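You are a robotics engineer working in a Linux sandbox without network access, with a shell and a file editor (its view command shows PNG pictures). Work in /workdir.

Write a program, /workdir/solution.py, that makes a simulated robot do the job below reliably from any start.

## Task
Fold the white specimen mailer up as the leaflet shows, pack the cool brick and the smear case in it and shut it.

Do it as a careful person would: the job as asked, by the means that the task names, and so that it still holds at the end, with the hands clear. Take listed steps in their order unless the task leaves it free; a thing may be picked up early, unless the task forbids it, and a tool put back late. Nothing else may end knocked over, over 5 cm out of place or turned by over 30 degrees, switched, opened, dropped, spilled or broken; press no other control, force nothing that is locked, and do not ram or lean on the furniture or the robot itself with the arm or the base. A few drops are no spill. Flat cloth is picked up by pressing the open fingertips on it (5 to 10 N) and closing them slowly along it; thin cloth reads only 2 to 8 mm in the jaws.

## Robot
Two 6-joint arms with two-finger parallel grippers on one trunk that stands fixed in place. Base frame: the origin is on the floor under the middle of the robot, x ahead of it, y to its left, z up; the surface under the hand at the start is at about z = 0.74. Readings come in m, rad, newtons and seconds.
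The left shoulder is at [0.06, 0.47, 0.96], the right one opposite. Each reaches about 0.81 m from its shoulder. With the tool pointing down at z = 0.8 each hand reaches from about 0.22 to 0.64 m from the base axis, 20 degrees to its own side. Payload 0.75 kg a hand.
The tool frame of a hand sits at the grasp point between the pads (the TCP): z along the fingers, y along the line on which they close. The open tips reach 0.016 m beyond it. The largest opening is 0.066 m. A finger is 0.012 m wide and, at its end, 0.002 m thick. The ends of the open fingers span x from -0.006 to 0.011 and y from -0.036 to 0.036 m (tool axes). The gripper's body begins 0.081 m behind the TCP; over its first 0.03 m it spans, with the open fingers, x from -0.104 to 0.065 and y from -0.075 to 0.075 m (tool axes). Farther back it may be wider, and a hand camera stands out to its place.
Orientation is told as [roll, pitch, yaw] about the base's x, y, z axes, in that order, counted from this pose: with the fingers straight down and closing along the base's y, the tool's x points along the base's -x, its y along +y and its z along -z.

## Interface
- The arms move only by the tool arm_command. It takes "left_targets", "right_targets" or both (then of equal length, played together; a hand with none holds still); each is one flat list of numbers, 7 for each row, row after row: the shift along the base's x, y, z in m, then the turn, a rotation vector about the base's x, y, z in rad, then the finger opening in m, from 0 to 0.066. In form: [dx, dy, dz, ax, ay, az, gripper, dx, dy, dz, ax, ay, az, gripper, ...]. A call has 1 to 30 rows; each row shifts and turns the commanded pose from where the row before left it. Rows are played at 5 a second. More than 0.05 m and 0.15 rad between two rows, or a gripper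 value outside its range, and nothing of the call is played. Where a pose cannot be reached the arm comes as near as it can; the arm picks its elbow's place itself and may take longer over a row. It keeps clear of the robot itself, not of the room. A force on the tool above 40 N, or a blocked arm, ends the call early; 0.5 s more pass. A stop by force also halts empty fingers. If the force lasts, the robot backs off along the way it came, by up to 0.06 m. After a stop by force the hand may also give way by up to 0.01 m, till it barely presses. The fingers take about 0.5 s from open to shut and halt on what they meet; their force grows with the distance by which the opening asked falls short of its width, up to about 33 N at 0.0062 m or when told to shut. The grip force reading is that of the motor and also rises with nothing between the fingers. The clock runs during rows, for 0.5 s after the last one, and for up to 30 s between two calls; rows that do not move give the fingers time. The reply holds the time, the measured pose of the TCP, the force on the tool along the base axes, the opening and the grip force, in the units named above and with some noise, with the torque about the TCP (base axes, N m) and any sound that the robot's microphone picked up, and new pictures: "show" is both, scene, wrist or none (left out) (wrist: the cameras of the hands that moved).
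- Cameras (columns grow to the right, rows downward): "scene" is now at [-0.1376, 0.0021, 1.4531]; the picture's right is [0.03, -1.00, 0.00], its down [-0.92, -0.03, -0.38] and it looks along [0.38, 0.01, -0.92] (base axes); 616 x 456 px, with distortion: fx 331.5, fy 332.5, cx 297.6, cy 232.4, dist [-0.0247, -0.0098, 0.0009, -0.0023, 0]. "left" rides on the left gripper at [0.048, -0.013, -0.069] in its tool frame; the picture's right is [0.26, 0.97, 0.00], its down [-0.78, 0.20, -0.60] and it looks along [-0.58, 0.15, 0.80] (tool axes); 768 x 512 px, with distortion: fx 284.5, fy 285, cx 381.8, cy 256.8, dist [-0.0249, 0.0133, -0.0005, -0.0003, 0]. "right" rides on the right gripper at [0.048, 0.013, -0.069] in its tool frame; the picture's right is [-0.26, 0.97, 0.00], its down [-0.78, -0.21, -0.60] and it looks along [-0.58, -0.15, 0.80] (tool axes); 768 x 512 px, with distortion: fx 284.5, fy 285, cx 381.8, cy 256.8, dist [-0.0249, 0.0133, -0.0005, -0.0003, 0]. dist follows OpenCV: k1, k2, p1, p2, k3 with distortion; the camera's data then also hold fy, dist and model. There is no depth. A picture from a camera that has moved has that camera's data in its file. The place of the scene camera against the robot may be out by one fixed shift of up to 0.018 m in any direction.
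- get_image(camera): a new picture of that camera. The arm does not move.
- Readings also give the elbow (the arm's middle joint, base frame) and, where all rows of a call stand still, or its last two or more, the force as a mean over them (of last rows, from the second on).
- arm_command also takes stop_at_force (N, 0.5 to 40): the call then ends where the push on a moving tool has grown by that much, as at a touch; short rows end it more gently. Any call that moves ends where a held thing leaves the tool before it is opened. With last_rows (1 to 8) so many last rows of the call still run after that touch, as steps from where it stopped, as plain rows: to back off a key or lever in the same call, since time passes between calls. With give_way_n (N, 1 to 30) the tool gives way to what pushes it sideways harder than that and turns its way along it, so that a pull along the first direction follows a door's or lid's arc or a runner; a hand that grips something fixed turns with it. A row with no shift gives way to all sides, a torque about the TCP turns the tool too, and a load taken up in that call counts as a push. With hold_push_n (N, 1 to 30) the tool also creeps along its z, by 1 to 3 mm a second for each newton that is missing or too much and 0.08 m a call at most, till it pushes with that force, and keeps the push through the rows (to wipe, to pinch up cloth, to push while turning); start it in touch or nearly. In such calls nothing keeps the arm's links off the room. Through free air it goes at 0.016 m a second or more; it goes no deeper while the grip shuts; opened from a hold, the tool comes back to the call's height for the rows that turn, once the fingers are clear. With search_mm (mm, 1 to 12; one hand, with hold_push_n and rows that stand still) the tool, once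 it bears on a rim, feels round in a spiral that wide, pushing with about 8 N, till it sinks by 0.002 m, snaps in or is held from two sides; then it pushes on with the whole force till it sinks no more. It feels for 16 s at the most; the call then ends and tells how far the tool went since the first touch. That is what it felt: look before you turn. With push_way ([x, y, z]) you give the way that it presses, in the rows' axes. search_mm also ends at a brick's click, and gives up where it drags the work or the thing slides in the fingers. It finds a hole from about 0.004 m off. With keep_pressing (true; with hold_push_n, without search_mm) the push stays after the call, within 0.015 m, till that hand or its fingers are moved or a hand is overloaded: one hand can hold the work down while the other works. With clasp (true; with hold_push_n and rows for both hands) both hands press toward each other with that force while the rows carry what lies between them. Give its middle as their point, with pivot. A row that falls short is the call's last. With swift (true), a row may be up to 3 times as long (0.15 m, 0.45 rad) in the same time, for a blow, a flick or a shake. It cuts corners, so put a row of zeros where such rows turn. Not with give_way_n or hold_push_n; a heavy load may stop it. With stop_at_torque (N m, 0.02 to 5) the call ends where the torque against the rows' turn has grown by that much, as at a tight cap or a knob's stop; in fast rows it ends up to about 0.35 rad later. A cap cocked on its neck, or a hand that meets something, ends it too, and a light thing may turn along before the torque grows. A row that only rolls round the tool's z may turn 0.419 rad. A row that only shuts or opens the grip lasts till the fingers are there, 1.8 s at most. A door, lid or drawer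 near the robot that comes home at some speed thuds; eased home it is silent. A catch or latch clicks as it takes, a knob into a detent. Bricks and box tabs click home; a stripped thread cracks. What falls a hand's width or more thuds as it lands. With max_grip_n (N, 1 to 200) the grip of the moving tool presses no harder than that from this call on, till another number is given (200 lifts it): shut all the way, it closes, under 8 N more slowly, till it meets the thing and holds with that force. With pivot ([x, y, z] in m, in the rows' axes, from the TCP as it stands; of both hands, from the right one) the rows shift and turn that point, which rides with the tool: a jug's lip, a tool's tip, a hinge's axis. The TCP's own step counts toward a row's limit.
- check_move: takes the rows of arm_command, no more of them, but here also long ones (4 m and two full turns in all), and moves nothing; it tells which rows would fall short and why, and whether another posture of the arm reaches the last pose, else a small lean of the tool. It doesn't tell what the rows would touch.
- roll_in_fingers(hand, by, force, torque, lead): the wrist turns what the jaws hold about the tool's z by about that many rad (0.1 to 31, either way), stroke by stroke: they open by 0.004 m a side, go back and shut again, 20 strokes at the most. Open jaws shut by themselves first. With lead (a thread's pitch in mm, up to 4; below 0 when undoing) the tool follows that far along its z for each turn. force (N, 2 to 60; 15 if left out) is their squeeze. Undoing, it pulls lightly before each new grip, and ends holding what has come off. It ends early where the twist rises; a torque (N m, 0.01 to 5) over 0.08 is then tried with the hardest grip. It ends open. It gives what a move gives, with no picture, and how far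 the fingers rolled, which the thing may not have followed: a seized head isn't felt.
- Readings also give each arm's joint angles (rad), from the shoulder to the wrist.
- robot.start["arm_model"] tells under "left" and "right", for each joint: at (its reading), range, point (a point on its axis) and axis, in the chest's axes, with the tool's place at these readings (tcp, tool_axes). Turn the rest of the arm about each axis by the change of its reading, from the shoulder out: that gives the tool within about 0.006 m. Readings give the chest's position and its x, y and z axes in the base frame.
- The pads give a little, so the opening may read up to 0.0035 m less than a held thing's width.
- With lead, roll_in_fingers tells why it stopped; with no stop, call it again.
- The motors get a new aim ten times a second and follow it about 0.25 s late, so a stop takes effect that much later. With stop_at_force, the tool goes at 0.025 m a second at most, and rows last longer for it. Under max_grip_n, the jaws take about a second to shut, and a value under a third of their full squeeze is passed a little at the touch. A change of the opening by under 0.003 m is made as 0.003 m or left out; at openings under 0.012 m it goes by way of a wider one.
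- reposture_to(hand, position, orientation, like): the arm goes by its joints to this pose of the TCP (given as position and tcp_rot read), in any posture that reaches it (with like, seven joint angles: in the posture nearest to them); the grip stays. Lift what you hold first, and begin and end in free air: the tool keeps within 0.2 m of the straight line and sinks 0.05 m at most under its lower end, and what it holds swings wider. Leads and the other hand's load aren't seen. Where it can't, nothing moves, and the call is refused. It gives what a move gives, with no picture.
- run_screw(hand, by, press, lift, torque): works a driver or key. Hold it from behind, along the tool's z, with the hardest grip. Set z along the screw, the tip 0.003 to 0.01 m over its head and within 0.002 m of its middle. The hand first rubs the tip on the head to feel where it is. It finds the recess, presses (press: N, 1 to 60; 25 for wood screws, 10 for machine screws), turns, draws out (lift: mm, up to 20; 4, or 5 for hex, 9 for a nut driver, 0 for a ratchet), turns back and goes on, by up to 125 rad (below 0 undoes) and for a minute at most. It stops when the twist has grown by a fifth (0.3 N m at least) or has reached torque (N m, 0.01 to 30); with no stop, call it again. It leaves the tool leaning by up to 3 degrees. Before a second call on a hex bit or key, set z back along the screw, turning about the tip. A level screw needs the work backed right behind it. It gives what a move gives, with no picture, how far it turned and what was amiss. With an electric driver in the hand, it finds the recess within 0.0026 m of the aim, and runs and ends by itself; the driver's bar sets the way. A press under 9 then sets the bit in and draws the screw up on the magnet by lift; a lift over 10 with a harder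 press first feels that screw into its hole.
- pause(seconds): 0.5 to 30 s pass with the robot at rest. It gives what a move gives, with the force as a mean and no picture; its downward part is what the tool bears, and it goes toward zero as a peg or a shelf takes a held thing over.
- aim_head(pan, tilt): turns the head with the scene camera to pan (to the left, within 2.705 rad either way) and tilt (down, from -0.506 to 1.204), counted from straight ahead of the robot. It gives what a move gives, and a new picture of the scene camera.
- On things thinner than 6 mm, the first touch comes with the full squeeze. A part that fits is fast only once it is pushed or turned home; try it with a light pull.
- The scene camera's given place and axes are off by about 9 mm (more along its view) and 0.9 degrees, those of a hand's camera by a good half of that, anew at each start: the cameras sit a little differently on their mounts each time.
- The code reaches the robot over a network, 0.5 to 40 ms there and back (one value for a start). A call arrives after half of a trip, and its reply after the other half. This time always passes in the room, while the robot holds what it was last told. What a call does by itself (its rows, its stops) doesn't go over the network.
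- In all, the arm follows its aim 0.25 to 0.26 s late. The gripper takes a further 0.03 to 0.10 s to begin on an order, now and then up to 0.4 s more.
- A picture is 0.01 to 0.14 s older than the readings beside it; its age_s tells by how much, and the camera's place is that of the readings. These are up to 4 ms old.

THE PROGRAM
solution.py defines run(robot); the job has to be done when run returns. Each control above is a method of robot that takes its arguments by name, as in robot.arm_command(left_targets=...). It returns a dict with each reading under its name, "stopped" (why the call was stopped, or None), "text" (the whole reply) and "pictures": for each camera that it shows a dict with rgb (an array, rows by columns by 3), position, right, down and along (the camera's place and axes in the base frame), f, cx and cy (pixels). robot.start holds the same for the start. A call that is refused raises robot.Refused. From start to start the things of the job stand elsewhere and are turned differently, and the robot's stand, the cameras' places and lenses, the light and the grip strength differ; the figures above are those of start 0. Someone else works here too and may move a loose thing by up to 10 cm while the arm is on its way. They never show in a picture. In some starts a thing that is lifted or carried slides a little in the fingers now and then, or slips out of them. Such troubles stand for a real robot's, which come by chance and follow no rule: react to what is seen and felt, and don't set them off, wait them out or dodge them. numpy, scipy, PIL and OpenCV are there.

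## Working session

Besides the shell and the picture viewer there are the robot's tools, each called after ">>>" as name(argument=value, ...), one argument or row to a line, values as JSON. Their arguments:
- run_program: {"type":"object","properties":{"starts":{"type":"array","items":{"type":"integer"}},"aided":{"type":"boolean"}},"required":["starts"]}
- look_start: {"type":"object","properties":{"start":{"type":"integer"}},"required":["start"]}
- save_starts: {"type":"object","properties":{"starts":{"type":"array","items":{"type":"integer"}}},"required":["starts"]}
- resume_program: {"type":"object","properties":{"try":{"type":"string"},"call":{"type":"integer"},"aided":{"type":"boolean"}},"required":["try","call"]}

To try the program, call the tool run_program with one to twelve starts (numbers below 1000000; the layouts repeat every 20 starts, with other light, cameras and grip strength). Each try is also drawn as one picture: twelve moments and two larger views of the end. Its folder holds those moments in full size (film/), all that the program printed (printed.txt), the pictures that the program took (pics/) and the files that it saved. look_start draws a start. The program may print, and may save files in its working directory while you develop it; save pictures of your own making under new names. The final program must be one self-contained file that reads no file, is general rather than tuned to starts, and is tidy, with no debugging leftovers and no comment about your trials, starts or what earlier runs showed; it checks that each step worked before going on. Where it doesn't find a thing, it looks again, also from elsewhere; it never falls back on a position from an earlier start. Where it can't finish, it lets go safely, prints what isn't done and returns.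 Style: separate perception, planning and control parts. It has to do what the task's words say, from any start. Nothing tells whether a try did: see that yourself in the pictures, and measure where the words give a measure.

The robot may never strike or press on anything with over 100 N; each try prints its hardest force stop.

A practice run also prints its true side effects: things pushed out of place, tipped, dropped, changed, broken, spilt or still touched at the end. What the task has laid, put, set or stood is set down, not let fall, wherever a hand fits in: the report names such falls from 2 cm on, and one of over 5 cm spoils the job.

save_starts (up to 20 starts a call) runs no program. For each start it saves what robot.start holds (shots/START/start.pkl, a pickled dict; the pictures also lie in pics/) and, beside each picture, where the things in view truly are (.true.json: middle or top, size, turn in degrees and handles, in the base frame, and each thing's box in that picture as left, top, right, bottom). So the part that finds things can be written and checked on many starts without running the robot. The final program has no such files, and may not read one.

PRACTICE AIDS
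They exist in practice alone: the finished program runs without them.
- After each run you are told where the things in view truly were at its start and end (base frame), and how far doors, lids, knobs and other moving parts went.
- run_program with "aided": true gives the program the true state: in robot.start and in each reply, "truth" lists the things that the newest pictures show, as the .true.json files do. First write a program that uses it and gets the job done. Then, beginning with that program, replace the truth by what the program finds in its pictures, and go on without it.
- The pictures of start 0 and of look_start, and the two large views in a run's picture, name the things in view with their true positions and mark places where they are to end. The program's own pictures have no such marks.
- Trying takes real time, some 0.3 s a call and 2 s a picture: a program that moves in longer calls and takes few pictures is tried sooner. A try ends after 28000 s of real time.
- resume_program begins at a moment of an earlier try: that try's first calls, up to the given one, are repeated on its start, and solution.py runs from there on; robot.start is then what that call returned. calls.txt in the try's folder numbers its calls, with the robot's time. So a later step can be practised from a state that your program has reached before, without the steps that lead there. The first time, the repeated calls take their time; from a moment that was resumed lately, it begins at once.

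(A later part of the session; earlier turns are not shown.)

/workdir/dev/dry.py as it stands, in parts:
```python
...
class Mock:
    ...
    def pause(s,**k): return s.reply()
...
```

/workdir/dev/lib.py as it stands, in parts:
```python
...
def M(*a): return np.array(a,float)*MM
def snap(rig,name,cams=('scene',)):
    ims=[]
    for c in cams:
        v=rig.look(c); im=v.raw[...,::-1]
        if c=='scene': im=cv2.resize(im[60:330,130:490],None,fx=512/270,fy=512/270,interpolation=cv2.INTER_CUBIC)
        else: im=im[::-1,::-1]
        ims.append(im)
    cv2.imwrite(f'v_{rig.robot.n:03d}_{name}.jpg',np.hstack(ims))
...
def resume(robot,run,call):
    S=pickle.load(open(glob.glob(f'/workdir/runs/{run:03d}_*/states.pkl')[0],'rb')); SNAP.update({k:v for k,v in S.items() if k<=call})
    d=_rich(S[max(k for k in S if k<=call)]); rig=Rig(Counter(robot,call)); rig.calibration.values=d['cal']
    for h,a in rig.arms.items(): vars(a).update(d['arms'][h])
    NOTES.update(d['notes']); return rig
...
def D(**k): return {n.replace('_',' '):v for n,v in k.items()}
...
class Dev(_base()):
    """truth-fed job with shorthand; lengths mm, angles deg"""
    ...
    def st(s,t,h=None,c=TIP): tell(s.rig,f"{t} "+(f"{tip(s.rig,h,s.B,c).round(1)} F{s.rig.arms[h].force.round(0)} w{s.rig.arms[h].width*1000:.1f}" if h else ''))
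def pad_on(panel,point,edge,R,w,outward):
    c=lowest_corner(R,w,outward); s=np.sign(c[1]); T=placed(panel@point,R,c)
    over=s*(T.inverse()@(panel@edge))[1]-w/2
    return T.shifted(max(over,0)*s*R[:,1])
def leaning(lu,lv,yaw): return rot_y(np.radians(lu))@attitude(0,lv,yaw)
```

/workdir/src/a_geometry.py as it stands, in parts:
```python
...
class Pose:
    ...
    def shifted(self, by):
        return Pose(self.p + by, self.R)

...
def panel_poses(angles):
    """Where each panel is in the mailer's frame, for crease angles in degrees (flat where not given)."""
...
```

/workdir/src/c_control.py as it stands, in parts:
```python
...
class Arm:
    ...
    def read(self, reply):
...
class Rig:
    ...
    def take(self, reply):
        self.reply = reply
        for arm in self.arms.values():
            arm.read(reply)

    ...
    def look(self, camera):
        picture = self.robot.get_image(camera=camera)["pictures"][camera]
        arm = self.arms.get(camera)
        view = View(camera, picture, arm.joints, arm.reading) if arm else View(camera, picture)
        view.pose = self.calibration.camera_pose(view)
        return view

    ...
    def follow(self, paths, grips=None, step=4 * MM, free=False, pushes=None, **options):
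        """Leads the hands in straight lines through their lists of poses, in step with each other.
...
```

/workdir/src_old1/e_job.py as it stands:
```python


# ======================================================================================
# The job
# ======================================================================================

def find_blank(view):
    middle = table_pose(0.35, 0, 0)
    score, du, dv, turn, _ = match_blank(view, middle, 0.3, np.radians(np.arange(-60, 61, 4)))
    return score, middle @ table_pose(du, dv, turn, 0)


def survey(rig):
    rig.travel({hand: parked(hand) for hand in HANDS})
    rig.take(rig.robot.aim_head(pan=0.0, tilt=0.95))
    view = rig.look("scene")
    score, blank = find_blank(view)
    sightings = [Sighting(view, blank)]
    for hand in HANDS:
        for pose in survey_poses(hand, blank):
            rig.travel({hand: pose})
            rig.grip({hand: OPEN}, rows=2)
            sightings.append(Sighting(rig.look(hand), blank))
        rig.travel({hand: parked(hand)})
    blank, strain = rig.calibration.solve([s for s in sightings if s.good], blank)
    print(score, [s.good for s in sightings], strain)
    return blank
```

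View /tmp/a.png

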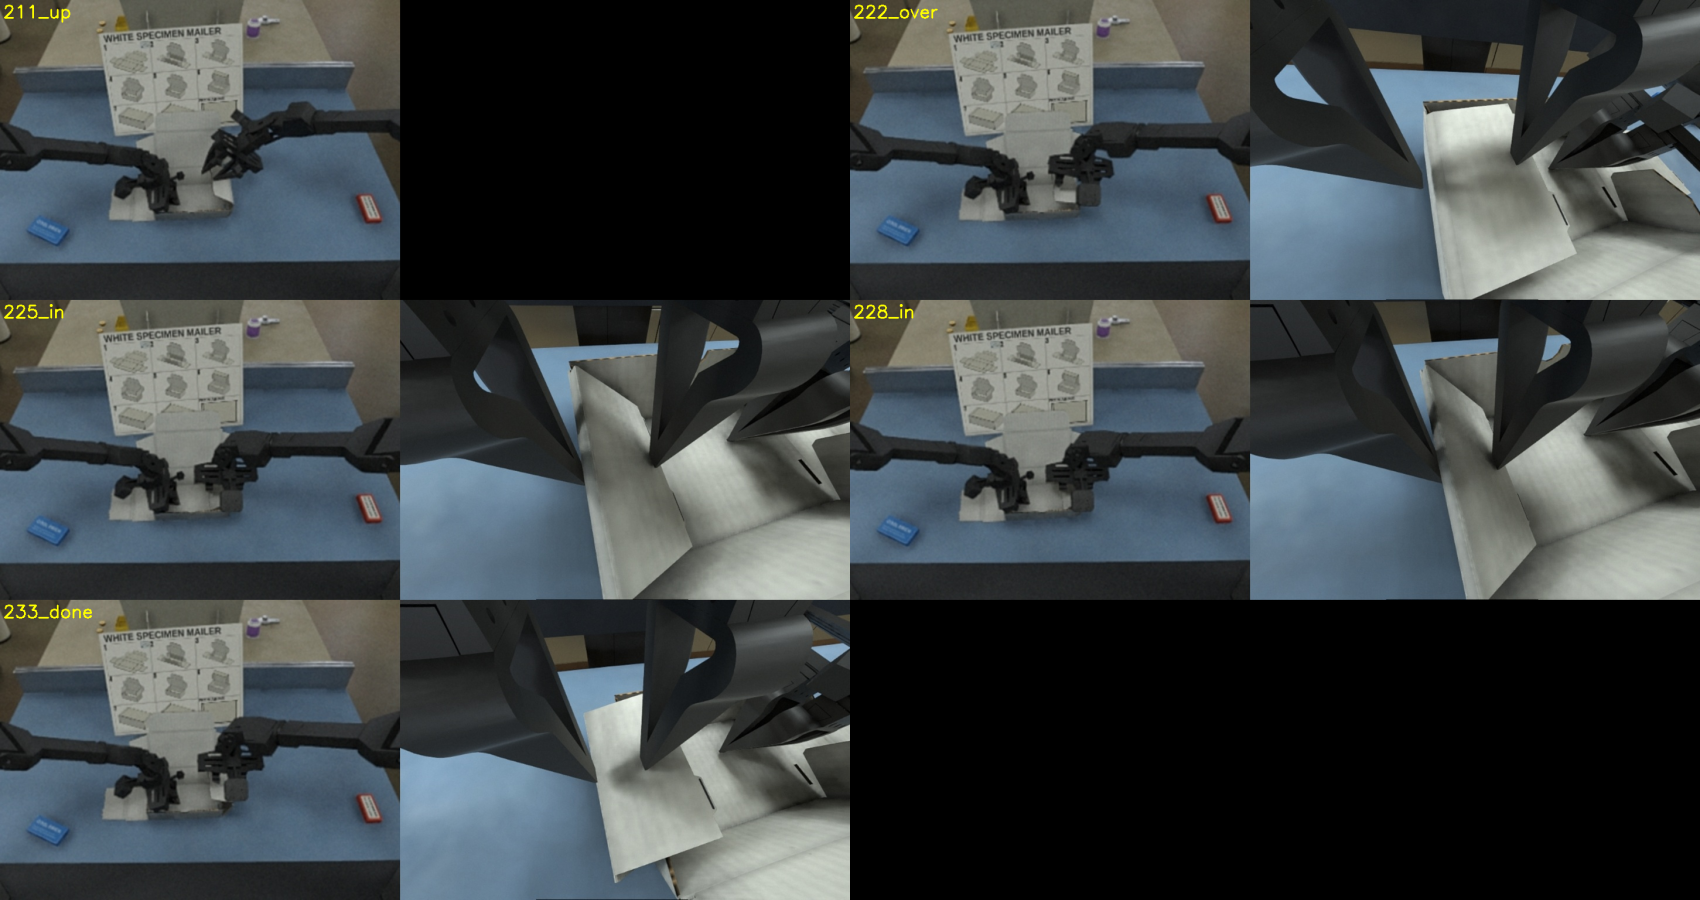

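```bash
cd /workdir && cat runs/045_start12/solution.py; cut -c1-200 runs/045_start12/printed.txt; echo; cat runs/047_start12/solution.py;  cut -c1-200 runs/047_start12/printed.txt
```

```text
exec(open('/workdir/dev/lib.py').read())
def run(robot):
    rig=resume(robot,43,116); d=Dev(rig); B=d.B
    d.mailer.angles.update(back=44,lid=4,front=32)
    def G(B,back,lid=6,wing=0,twist=0,front=0):
        T=B@panel_poses(D(front=front))['front'].inverse()@panel_poses(D(back=back,lid=lid,right_wing=wing))['right wing']@placed(M(178,-136.6,0),attitude(0,-90,0),M(3.5,-1.4,16.5-30))
        return Pose(T.p,T.R@rot_z(np.radians(twist)))
    d.hold('left',0,175,attitude(0,28,90),OPEN); B=d.see(); d.st('held','left')
    for b,w,t in ((70,0,5),(100,0,5),(120,-12,16),(138,-22,30)):
        rig.follow({'right':[G(B,b,wing=w,twist=t)]},step=0.007); d.st(b,'right')
    snap(rig,'over',('scene','left')); d.st('seen')
    rig.take(rig.robot.pause(seconds=10)); d.st('held')
    rig.follow({'right':[G(B,120,wing=-12,twist=16),G(B,100,twist=5),G(B,84,lid=0)]},step=0.01); d.st(84,'right')
    rig.grip({'right':0.04}); d.slide('right',B.R@M(0,-45,0),B.R@M(-30,-70,40)); B=d.see('front','back','lid')
    d.mailer.angles.update(back=83)
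    w=0.056
    def P(th,lu,out=0): return (B@pad_on(panel_poses(D(front=th))['front'],M(-101,40,0),M(-114.7,40,0),leaning(lu,-12,90),w,(-1,0,0))).shifted(B.R@M(-out,0,0))
    d.move('right',P(32,-20,8).shifted(M(0,0,25)),w)
    rig.follow({'right':[P(32,-20,8),P(32,-20,2)]},step=0.006,free=True)
    def push(th,F=4): return B.R@np.array([np.sin(np.radians(th)),0,np.cos(np.radians(th))])*F
    for seg in (((36,-20),(50,-20),(65,-20)),((80,-20),(95,-20)),((110,-22),(125,-25),(145,-28))):
        rig.follow({'right':[P(*a) for a in seg]},step=0.005,pushes={'right':[push(a[0]) for a in seg]}); d.st(seg[-1],'right')
    snap(rig,'over',('scene','left'))
    rig.take(rig.robot.pause(seconds=12)); d.st('held')
    rig.follow({'right':[P(125,-25),P(110,-22),P(90,-20),P(70,-20)]},step=0.01); d.slide('right',M(0,0,40)); d.lift_off('left'); d.see('front','back','lid')
    snap(rig,'done',('scene',))
box [398.4   6.9] 2.3
#121 held [ -1.5 175.5   5.6] F[ 2. -4. 15.] w65.5 back=45.2 lid=3.8 n12 [397, 7, 742] -88.0 
#122 70 [  97.6 -113.5  119.5] F[ 7.  1. -5.] w2.0 lid=3.9 n12 [396, 7, 742] -88.0 
#123 100 [  38.3 -113.7  124.7] F[ 6. -0. -2.] w2.0 lid=8.9 RW=1.1 n12 [396, 7, 742] -88.0 
#124 120 [   5.1 -112.6  115.3] F[ 5. -1.  2.] w2.0 lid=-2.6 RW=-8.7 n12 [396, 7, 741] -88.0 
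#125 138 [ -20.  -111.9   98.7] F[ 4. -3.  6.] w3.5 LBE=-1.4 RBE=-1.4 RW=-16.2 n12 [396, 7, 741] -88.0 
#127 seen  LBE=-1.4 RBE=-1.4 RW=-16.2 n12 [396, 7, 741] -88.0 
#128 held  LBE=-4.7 lid=-10.8 RW=-17.1 n12 [396, 7, 741] -88.0 
#129 84 [  73.7 -113.2  125.1] F[-4. -3.  4.] w2.0 LBE=-1.1 lid=2.6 n12 [396, 7, 742] -88.0 
box [397.1   7. ] 2.0 front=32 back=80 lid=4
#135 (65, -20) [-48.6  45.5  55.2] F[-6. -5.  0.] w56.6 back=79.7 front=66.1 LBE=-1.1 LO=-1.2 lid=1.4 n12 [397, 7, 742] -88.0 
#136 (95, -20) [-26.7  45.2  59.3] F[-7. -5.  3.] w56.6 back=79.7 front=92.0 LBE=-1.1 lid=1.4 n12 [398, 7, 742] -87.0 
#137 (145, -28) [ 2.1 44.  46.2] F[-5. -3. 10.] w55.8 back=79.7 front=137.1 LBE=-1.1 LFE=-1.6 lid=1.4 RBE=-1.1 RFE=-1.6 n12 [398, 7, 741] -87.0 
#140 held  back=79.7 front=138.6 LBE=-1.1 LFE=-5.6 lid=1.4 RFE=-5.6 RW=-3.7 n13 [398, 7, 741] -87.0 
box [399.5   7.2] 2.5 front=82 back=80 lid=1

exec(open('/workdir/dev/lib.py').read())
def run(robot):
    rig=resume(robot,45,144); d=Dev(rig); B=d.B
    def sweep(hand,crease,spot,K,hold):
        s=SIDE[hand]
        def P(a,lu,lv,yaw): return d.B@against({**d.mailer.angles,crease:a},crease,(spot[0],s*spot[1]),attitude(lu,s*lv,-s*yaw))
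        path=[P(*k) for k in along(K,3)]
        d.move(hand,path[0].shifted(-0.04*path[0].R[:,2]),0.0)
        rig.follow({hand:path[:1]},step=0.008,free=True)
        rig.follow({hand:path[1:]},step=0.005); d.st(crease,hand)
        rig.take(rig.robot.pause(seconds=hold)); 
        rig.look(hand); d.st('held')
        T=path[-1]; back=P(110,*K[-1][1:])
        rig.follow({hand:[P(135,*K[-1][1:]),back,back.shifted(-0.05*back.R[:,2])]},step=0.01,free=True)
        d.mailer.angles[crease]=90
    BACK=[(-20,5,50,90),(25,-6,42,90),(50,-14,26,85),(75,-24,12,80),(100,-31,5,85),(130,-33,3,90),(160,-33,3,90)]
    FRONT=[(-20,0,45,90),(30,0,45,90),(70,0,38,90),(100,0,22,90),(130,0,8,90),(160,0,3,90)]
    d.hold('left',0,120,attitude(0,28,90),OPEN,18)
    sweep('right','right back ear',(78,139),BACK,10)
    sweep('right','right front ear',(-80,140),FRONT,10)
    d.lift_off('left'); d.move('right',parked('right')); B=d.see('right back ear','right front ear','front','back'); snap(rig,'right')
    d.hold('right',0,-120,attitude(0,-28,-90),OPEN,18)
    sweep('left','left back ear',(78,139),BACK,10)
    sweep('left','left front ear',(-80,140),FRONT,10)
    d.lift_off('right'); d.move('left',parked('left')); B=d.see('left back ear','left front ear','front','back'); snap(rig,'left')
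#152 right back ear [ 41.8 -52.   26. ] F[-4. -4.  2.] w0.0 back=70.6 front=82.3 LBE=-1.1 lid=1.3 RW=-3.8 n12 [398, 7, 741] -88.0 
#154 held  back=70.6 front=82.3 LBE=-1.1 lid=1.3 RW=-3.8 n12 [398, 7, 741] -88.0 
#159 right front ear [-29.9 -56.5  30.3] F[-2. -5.  1.] w0.0 back=70.6 front=81.5 LBE=-1.1 lid=1.3 RBE=93.5 RFE=153.1 n13 [398, 7, 741] -88.0 
#161 held  back=70.6 front=81.5 LBE=-1.1 lid=1.3 RBE=93.5 RFE=153.1 n13 [398, 7, 741] -88.0 
box [399.7   6.8] 2.3 RBE=94 RFE=91 front=74 back=71
#174 left back ear [44.9 53.7 27.8] F[-4.  5.  1.] w0.0 back=71.7 front=74.5 LBE=159.3 lid=1.1 RBE=93.5 RFE=91.2 n12 [398, 7, 741] -88.0 
#176 held  back=71.7 front=74.5 LBE=159.4 lid=1.1 RBE=93.5 RFE=91.2 n12 [398, 7, 742] -88.0 
#181 left front ear [-35.9  55.5  31.9] F[-4.  5.  2.] w0.0 back=71.7 front=80.4 LBE=95.2 LFE=158.2 RBE=93.4 RFE=91.2 RW=-3.8 n12 [398, 7, 741] -88.0 
#183 held  back=71.7 front=80.4 LBE=95.2 LFE=158.1 RBE=93.4 RFE=91.2 RW=-3.8 n12 [398, 7, 741] -88.0 
box [399.8   6.8] 2.3 LBE=95 LFE=94 front=77 back=72
```

```bash
cd /workdir && cat runs/041_start12/solution.py; echo; cat runs/042_start12/solution.py; echo; cat runs/043_start12/solution.py; cut -c1-200 runs/043_start12/printed.txt; cut -c1-200 runs/044_start12/printed.txt
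```

```text
exec(open('/workdir/dev/lib.py').read())
def run(robot):
    rig,_=load(robot,'/workdir/runs/006_start12/s0.pkl'); d=Dev(rig); d.see()
    for it in d.items: d.find(it)
    d.set_aside(d.items[1]); d.st('aside','right')
    d.drag(PRYING_PLACE); B=d.B
    R0=attitude(8,-22,70); C=lowest_corner(R0,OPEN,(1,0,0)); c0=M(211,-108,0); n=np.array([np.cos(.34),-np.sin(.34),0])
    def R(out,th=0,lid=0): return d.B@placed(panel_poses(D(back=th,lid=lid))['lid']@(c0+n*out*MM),R0,C)
    d.move('right',R(6).shifted((0,0,0.03)),OPEN)
    d.hold('left',-8,10,attitude(-5,22,90)); B=d.see(); H=rig.goal('left')
    d.land({'right':R(6)},3); d.st('down','right',C)
    def push(th,lid,P=10): return B.R@unit(M(56.5,-40,0)-panel_poses(D(back=th,lid=lid))['lid']@c0)*P
    rig.follow({'right':[R(0)]*2,'left':[H]},step=0.002,pushes={'right':push(0,0)+(0,0,-3),'left':-0.4*push(0,0)+(0,0,-14)}); d.st('in','right',C)
    arc=[(th,min(0.8*th,10+0.2*th)) for th in (3,6,10,15,20)]
    rig.follow({'right':[R(0,*a) for a in arc]},step=0.005,pushes={'right':[push(*a) for a in arc]}); d.st('pried','right',C)
    T=rig.goal('right')
    rig.follow({'right':[T,T.shifted(B.R@M(22,-8,0)),T.shifted(B.R@M(25,-45,0))],'left':[H]},step=0.006,pushes={'left':(0,0,-14)},free=['right']); B=d.see(); d.st('off')
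    U=178
    def G(back,lid,wing,depth,ramp,w):
        return d.B@panel_poses(D(back=back,lid=lid,right_wing=wing))['right wing']@placed(M(U,-136.6,0),attitude(0,ramp-90,0),M(3.5,-w/2,16.5-depth))
    R=attitude(0,-58,0)
    def E(v,z): return d.B@placed(M(U,v,z),R,M(3.5,-33,16.5))
    d.move('right',E(-152,25),OPEN)
    rig.follow({'right':[E(-146,8)]},step=0.008,free=True)
    rig.follow({'right':[E(-143,2.5)]},step=0.003,free=True); d.st('low','right',M(3.5,-33,16.5))
    rig.follow({'right':[E(-123,2.5)]},step=0.004); d.st('under','right',M(3.5,-33,16.5))
    for a in ((5,12,5,17,25,66),(12,15,8,20,15,66),(20,18,10,25,8,66),(26,18,10,30,0,26),(32,16,8,30,0,8)):
        rig.follow({'right':[G(*a)]},{'right':a[-1]*MM},step=0.005); d.st(a,'right')
    rig.grip({'right':0}); d.st('pinch','right')
    def K(back,twist,wing=0,lid=6):
        T=G(back,lid,wing,30,0,2.8); return Pose(T.p,T.R@rot_z(np.radians(twist)))
    for a in ((45,10),(55,25),(65,30),(76,30)):
        rig.follow({'right':[K(*a)]},step=0.006); d.st(a,'right')
    rig.take(rig.robot.pause(seconds=8))
    for a in ((60,10),(45,0)):
        rig.follow({'right':[K(*a)]},step=0.006); d.st(a,'right')
    snap(rig,'up',('scene','right'))

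exec(open('/workdir/dev/lib.py').read())
def run(robot):
    rig=resume(robot,41,77); d=Dev(rig); B=d.B; H=rig.goal('left')
    R0=attitude(8,-22,70); C=lowest_corner(R0,OPEN,(1,0,0)); c0=M(211,-108,0); n=np.array([np.cos(.34),-np.sin(.34),0])
    def R(out,th=0,lid=0): return d.B@placed(panel_poses(D(back=th,lid=lid))['lid']@(c0+n*out*MM),R0,C)
    def push(th,lid,P=10): return B.R@unit(M(56.5,-40,0)-panel_poses(D(back=th,lid=lid))['lid']@c0)*P
    rig.follow({'right':[R(0)]*2,'left':[H]},step=0.002,pushes={'right':push(0,0)+(0,0,-3),'left':d.brace('left',push(0,0))}); d.st('in','left')
    arc=[(th,min(0.8*th,10+0.2*th)) for th in (3,6,10,15,20)]
    rig.follow({'right':[R(0,*a) for a in arc]},step=0.005,pushes={'right':[push(*a) for a in arc]}); d.st('pried','right',C)
    T=rig.goal('right')
    rig.follow({'right':[T,T.shifted(B.R@M(22,-8,0)),T.shifted(B.R@M(25,-45,0))],'left':[H]},step=0.006,pushes={'left':(0,0,-14)},free=['right']); B=d.see(); d.st('off')
    U=178
    def G(back,lid,wing,depth,ramp,w):
        return d.B@panel_poses(D(back=back,lid=lid,right_wing=wing))['right wing']@placed(M(U,-136.6,0),attitude(0,ramp-90,0),M(3.5,-w/2,16.5-depth))
    R=attitude(0,-58,0)
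    def E(v,z): return d.B@placed(M(U,v,z),R,M(3.5,-33,16.5))
    d.move('right',E(-152,25),OPEN)
    rig.follow({'right':[E(-146,8)]},step=0.008,free=True)
    rig.follow({'right':[E(-143,2.5)]},step=0.003,free=True); d.st('low','right',M(3.5,-33,16.5))
    rig.follow({'right':[E(-123,2.5)]},step=0.004); d.st('under','right',M(3.5,-33,16.5))
    for a in ((5,12,5,17,25,66),(12,15,8,20,15,66),(20,18,10,25,8,66),(26,18,10,30,0,26),(32,16,8,30,0,8)):
        rig.follow({'right':[G(*a)]},{'right':a[-1]*MM},step=0.005); d.st(a,'right')
    rig.grip({'right':0}); d.st('pinch','right')
    def K(back,twist,wing=0,lid=6):
        T=G(back,lid,wing,30,0,2.8); return Pose(T.p,T.R@rot_z(np.radians(twist)))
    for a in ((45,10),(55,25),(65,30),(76,30)):
        rig.follow({'right':[K(*a)]},step=0.006); d.st(a,'right')
    rig.take(rig.robot.pause(seconds=8))
    for a in ((60,10),(45,0)):
        rig.follow({'right':[K(*a)]},step=0.006); d.st(a,'right')
    snap(rig,'up',('scene','right'))

exec(open('/workdir/dev/lib.py').read())
def run(robot):
    rig=resume(robot,42,98); d=Dev(rig); B=d.B
    d.mailer.angles.update(back=41,lid=6)
    def G(B,back,lid=6,wing=0,twist=0,front=0):
        T=B@panel_poses(D(front=front))['front'].inverse()@panel_poses(D(back=back,lid=lid,right_wing=wing))['right wing']@placed(M(178,-136.6,0),attitude(0,-90,0),M(3.5,-1.4,16.5-30))
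        return Pose(T.p,T.R@rot_z(np.radians(twist)))
    d.lift_off('left'); d.st('off','right')
    d.move('left',rpy_pose((0.30,0.20,0.92),0,0,-1.2))
    F=table_pose(*FOLDING_PLACE,B.p[2])
    rig.follow({'right':[G(B,44).shifted(M(0,0,2)),G(F,44).shifted(M(0,0,2)),G(F,44)]},step=0.008); d.mailer.pose=F
    B=d.see('back','lid'); d.st('carried','right')
    d.hold('left',-78,-20,attitude(-22,10,-90)); B=d.see(); d.st('held','left')
    for f,tw in ((20,5),(45,10),(63,12)):
        rig.follow({'right':[G(B,44,front=x,twist=tw) for x in (f-10,f)]},step=0.008); d.st(f,'left')
    snap(rig,'up',('scene',))
    rig.take(rig.robot.pause(seconds=12))
    rig.follow({'right':[G(B,44,front=x) for x in (55,45,35)]},step=0.008); d.st(38,'left')
    d.lift_off('left'); d.st('off','left')
    d.mailer.angles.update(front=38)
    d.move('left',rpy_pose((0.30,0.30,0.98),0,0,-1.2))
    rig.follow({'right':[G(B,44,front=x) for x in (25,12,0)]},step=0.008); B=d.see('front','back','lid')
    snap(rig,'down',('scene',))
#99 off [ 140.8 -107.7   91. ] F[-2. -1.  4.] w2.0 back=41.7 lid=7.4 RW=1.1 n12 [305, 24, 741] -103.0 
box [401.4   2.1] 1.8 back=42 lid=6
#102 carried [ 143.6 -112.9   91.4] F[-5. -1.  4.] w2.0 back=42.5 lid=6.1 RW=1.1 n12 [400, 2, 742] -88.0 
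box [401.3   2.2] 1.7
#106 held [-77.8 -22.    4.5] F[ 3. -5. 17.] w0.0 back=42.4 lid=6.1 RW=1.0 n12 [400, 2, 741] -88.0 
#107 20 [-78.  -21.7   4.6] F[ 2. -4. 19.] w0.0 back=50.6 front=15.9 LO=1.1 RO=1.2 RW=1.1 n12 [397, 2, 757] -88.0 16
#108 45 [-78.1 -21.7   4.7] F[ 2. -4. 19.] w0.0 back=51.4 front=42.4 LO=1.2 lid=-6.7 RO=1.2 RW=1.4 n13 [385, 2, 780] -88.0 43
#109 63 [-78.3 -21.6   4.7] F[ 1. -3. 19.] w0.0 back=51.9 front=59.5 LO=1.6 lid=-7.9 RO=1.6 RW=2.1 n13 [371, 2, 791] -88.0 60
#112 38 [-78.4 -21.2   4.7] F[ 2. -3. 18.] w0.0 back=48.3 front=31.7 LO=1.6 lid=3.7 RO=1.8 n13 [391, 3, 772] -88.0 32
#113 off [-76.9 -22.2  30.8] F[ 1. -4. -3.] w0.0 back=48.4 front=31.7 lid=3.6 RO=1.3 RW=1.9 n13 [387, 4, 772] -86.0 32
box [397.8   6.8] 2.3 front=32 back=45 lid=4
box [397.8   7. ] 2.1 front=32 back=38 lid=1
box [398.1   7. ] 2.1
#123 held [31.6 61.1  5.8] F[ 3. -3. 16.] w35.9 back=38.0 front=31.7 lid=1.0 RW=3.5 n12 [397, 7, 741] -88.0 
#126 (65, -20) [-47.4 -44.1  53.5] F[-4. -0. -5.] w56.6 back=37.7 front=66.8 n12 [398, 6, 742] -87.0 
#127 (95, -15) [-22.9 -46.3  55.9] F[-7. -5.  2.] w56.6 back=37.5 front=92.0 n12 [400, 6, 741] -86.0 
#128 (152, -8) [ 13.4 -44.6  35.2] F[-8. -9. 14.] w56.6 back=37.5 front=142.3 LFE=-13.5 RFE=-13.5 n12 [400, 6, 741] -86.0 
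#131 held  back=37.4 front=145.6 LFE=-26.0 RFE=-26.0 n12 [400, 6, 741] -86.0 
box [401.5   6. ] 4.1 front=87 back=37 lid=1
```

```bash
cd /workdir && cat src_old1/e_job.py | sed -n 1,90p | grep -n "def find_blank" -A45; cat > solution.py <<'EOF'
exec(open('/workdir/dev/lib.py').read())
def run(robot):
    rig=resume(robot,45,140); d=Dev(rig); B=d.B
    w=0.056
    def P(th,lu,out=0): return (B@pad_on(panel_poses(D(front=th))['front'],M(-101,40,0),M(-114.7,40,0),leaning(lu,-12,90),w,(-1,0,0))).shifted(B.R@M(-out,0,0))
    def push(th,F=4): return B.R@np.array([np.sin(np.radians(th)),0,np.cos(np.radians(th))])*F
    def go(th,F): rig.follow({'right':[P(th,-28)]},step=0.003,pushes={'right':[push(th,F)]})
    def off(t):
        rig.follow({'right':[P(125,-25),P(110,-22),P(90,-20),P(70,-20)]},step=0.01); rig.take(rig.robot.pause(seconds=2)); rig.look('scene'); d.st(t,'right')
    def on(): rig.follow({'right':[P(90,-20),P(110,-22),P(125,-25)]},step=0.007)
    def wait(t): rig.take(rig.robot.pause(seconds=t)); rig.look('scene'); d.st(f'wait{t}','right')
    wait(30); wait(30); off('60s')
    for k in range(3): on(); go(145,4); wait(2); off(f'cycle{k}')
    on()
    for th,F in ((145,4),(150,6),(155,8),(160,10)): go(th,F); wait(3)
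    snap(rig,'over',('scene','left')); wait(10); off('deep'); wait(30)
    snap(rig,'done',('scene','left'))
EOF
python3 dev/dry.py
```

```text
7:def find_blank(view):
8-    middle = table_pose(0.35, 0, 0)
9-    score, du, dv, turn, _ = match_blank(view, middle, 0.3, np.radians(np.arange(-60, 61, 4)))
10-    return score, middle @ table_pose(du, dv, turn, 0)
11-
12-
13-def survey(rig):
14-    rig.travel({hand: parked(hand) for hand in HANDS})
15-    rig.take(rig.robot.aim_head(pan=0.0, tilt=0.95))
16-    view = rig.look("scene")
17-    score, blank = find_blank(view)
18-    sightings = [Sighting(view, blank)]
19-    for hand in HANDS:
20-        for pose in survey_poses(hand, blank):
21-            rig.travel({hand: pose})
22-            rig.grip({hand: OPEN}, rows=2)
23-            sightings.append(Sighting(rig.look(hand), blank))
24-        rig.travel({hand: parked(hand)})
25-    blank, strain = rig.calibration.solve([s for s in sightings if s.good], blank)
26-    print(score, [s.good for s in sightings], strain)
27-    return blank
dry ok 16 calls 0.1 s
```

>>> resume_program(
  try="runs/045_start12",
  call=140,
  aided=true,
)

```text
start 12: the program ran to its end; ended at 449 s after 52 calls; force stops 0; side effects: post box left inner is still touched; picture: runs/053_start12/film.png
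truly, at the start (base frame, m): white specimen mailer middle [0.336, 0.004, 0.741], turned -88.0 degrees; cool brick middle [0.305, 0.377, 0.748], turned -115.0 degrees; white specimen mailer inside top [0.34, 0.004, 0.743], turned -88.0 degrees; smear case middle [0.434, -0.285, 0.748], turned 118.0 degrees; white specimen mailer left inner wall middle [0.328, 0.195, 0.741], turned to 0.0 degrees (shut 90.0, open 0.0); white specimen mailer left wall top middle [0.329, 0.164, 0.741], turned to 0.0 degrees (shut 90.0, open 0.0); white specimen mailer left outer wall middle [0.331, 0.131, 0.741], turned to -0.0 degrees (shut 90.0, open 0.0); white specimen mailer left back ear middle [0.415, 0.127, 0.741], turned to 0.0 degrees (shut 90.0, open 0.0); white specimen mailer left front ear middle [0.247, 0.12, 0.741], turned to -0.0 degrees (shut 90.0, open 0.0); white specimen mailer left lid wing middle [0.502, 0.119, 0.741], turned to 0.0 degrees (shut 90.0, open 0.0); white specimen mailer right front ear middle [0.257, -0.119, 0.741], turned to -0.0 degrees (shut 90.0, open 0.0); white specimen mailer back wall middle [0.421, 0.007, 0.741], turned to -0.0 degrees (shut 90.0, open 0.0); white specimen mailer right outer wall middle [0.341, -0.123, 0.741], turned to -0.0 degrees (shut 90.0, open 0.0); white specimen mailer front wall middle [0.251, 0.0, 0.741], turned to 0.0 degrees (shut 90.0, open 0.0); white specimen mailer right wall top middle [0.342, -0.156, 0.741], turned to 0.0 degrees (shut 90.0, open 0.0); white specimen mailer right inner wall middle [0.344, -0.188, 0.741], turned to 0.0 degrees (shut 90.0, open 0.0)
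truly, at the end (base frame, m): white specimen mailer middle [0.402, 0.009, 0.742], turned -86.0 degrees; cool brick middle [0.305, 0.377, 0.748], turned -115.0 degrees; white specimen mailer inside top [0.406, 0.009, 0.743], turned -86.0 degrees; smear case middle [0.363, -0.47, 0.748], turned -180.0 degrees; white specimen mailer left inner wall middle [0.39, 0.2, 0.741], turned to 0.3 degrees (shut 90.0, open 0.0); white specimen mailer left wall top middle [0.392, 0.168, 0.741], turned to -0.3 degrees (shut 90.0, open 0.0); white specimen mailer front wall middle [0.347, 0.005, 0.77], turned to 93.7 degrees (shut 90.0, open 0.0); white specimen mailer left outer wall middle [0.394, 0.136, 0.742], turned to 0.0 degrees (shut 90.0, open 0.0); white specimen mailer left front ear middle [0.327, 0.12, 0.77], turned to -32.3 degrees (shut 90.0, open 0.0); white specimen mailer left back ear middle [0.457, 0.132, 0.769], turned to -1.1 degrees (shut 90.0, open 0.0); white specimen mailer back wall middle [0.464, 0.012, 0.77], turned to 79.1 degrees (shut 90.0, open 0.0); white specimen mailer left lid wing middle [0.472, 0.121, 0.854], turned to 0.0 degrees (shut 90.0, open 0.0); white specimen mailer lid middle [0.478, 0.013, 0.853], turned to 1.3 degrees (shut 90.0, open 0.0); white specimen mailer right front ear middle [0.341, -0.111, 0.77], turned to -32.3 degrees (shut 90.0, open 0.0); white specimen mailer right outer wall middle [0.41, -0.119, 0.742], turned to 0.0 degrees (shut 90.0, open 0.0); white specimen mailer tuck flap middle [0.492, 0.014, 0.932], turned to -0.0 degrees (shut 90.0, open 0.0)
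truly, parts that move: white specimen mailer left inner wall turns from 90 (shut) to 0 (open) degrees: 0 at the start, 0 to 0.6 on the way, 0.3 at the end; white specimen mailer left wall top turns from 90 (shut) to 0 (open) degrees: 0 at the start, -0.3 to 0.4 on the way, -0.3 at the end; white specimen mailer left outer wall turns from 90 (shut) to 0 (open) degrees: -0 at the start, -1.2 to 0.9 on the way, 0 at the end; white specimen mailer left back ear turns from 90 (shut) to 0 (open) degrees: 0 at the start, -4.7 to 0 on the way, -1.1 at the end; white specimen mailer left front ear turns from 90 (shut) to 0 (open) degrees: -0 at the start, -61.1 to -0 on the way, -32.3 at the end; white specimen mailer left lid wing turns from 90 (shut) to 0 (open) degrees: 0 at the start, 0 to 0 on the way, 0 at the end; white specimen mailer right front ear turns from 90 (shut) to 0 (open) degrees: -0 at the start, -61.1 to 0.1 on the way, -32.3 at the end; white specimen mailer back wall turns from 90 (shut) to 0 (open) degrees: -0 at the start, -0 to 79.7 on the way, 79.1 at the end
#142 wait30 [ 2.5 43.9 44.7] F[-3. -2.  7.] w55.4 back=79.6 front=138.8 LBE=-1.1 LFE=-5.9 lid=1.4 RBE=-1.1 RFE=-5.9 n12 [398, 7, 741] -87.0 
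#144 wait30 [ 2.5 43.9 44.6] F[-3. -1.  8.] w55.4 RW=-3.8 n13 [398, 7, 741] -87.0 
#147 60s [-49.3  44.5  53.6] F[ 2.  4. -3.] w55.8 front=82.8 LFE=-0.8 RFE=-0.8 n13 [398, 7, 742] -87.0 
#151 wait2 [-3.  45.  40.5] F[-4. -2.  7.] w56.2 front=137.5 LFE=-3.8 RFE=-3.8 n13 [398, 7, 741] -87.0 
#154 cycle0 [-47.5  45.3  54.8] F[ 2.  8. -2.] w55.8 front=82.8 LFE=-1.1 RFE=-1.1 n13 [398, 7, 742] -87.0 
#158 wait2 [-2.1 45.3 42.1] F[-4. -0.  7.] w55.8 front=136.9 LFE=-3.0 RFE=-3.0 n13 [398, 7, 741] -87.0 
#161 cycle1 [-49.8  45.4  53.5] F[ 3.  5. -2.] w55.8 front=82.8 LFE=-1.2 RFE=-1.2 n13 [398, 7, 742] -87.0 
#165 wait2 [-1.  45.4 41.6] F[-4. -2.  8.] w55.8 front=138.8 LFE=-5.9 RFE=-5.9 n13 [398, 7, 741] -87.0 
#168 cycle2 [-48.1  44.7  54. ] F[ 3.  8. -2.] w55.8 front=82.8 LFE=-0.9 RFE=-0.9 n13 [398, 7, 742] -87.0 
#172 wait3 [-0.1 45.9 41. ] F[-3. -1.  8.] w56.2 front=139.4 LFE=-6.7 RFE=-6.7 n13 [399, 7, 741] -87.0 
#175 wait3 [ 3.6 46.9 38.8] F[-7. -7. 10.] w55.8 front=143.9 LFE=-16.3 RFE=-16.3 n13 [401, 8, 741] -87.0 
#178 wait3 [ 5.6 47.1 37. ] F[-9. -5. 13.] w55.8 front=147.6 LFE=-26.0 RFE=-26.0 n13 [402, 8, 741] -87.0 
#181 wait3 [ 7.4 47.1 34.6] F[-8. -5. 18.] w55.4 front=151.7 LFE=-39.8 RFE=-39.8 n13 [402, 9, 741] -86.0 
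#185 wait10 [ 8.8 46.7 31.4] F[-3. -0. 11.] w55.4 front=157.2 LFE=-61.1 RFE=-61.1 n13 [402, 9, 741] -86.0 
#188 deep [-47.2  45.1  52.3] F[ 4.  7. -2.] w55.8 front=93.7 LFE=-32.3 RFE=-32.3 n13 [402, 9, 742] -86.0 
#190 wait30 [-47.2  45.1  52.3] F[ 2.  8. -2.] w55.8  n13 [402, 9, 742] -86.0
```

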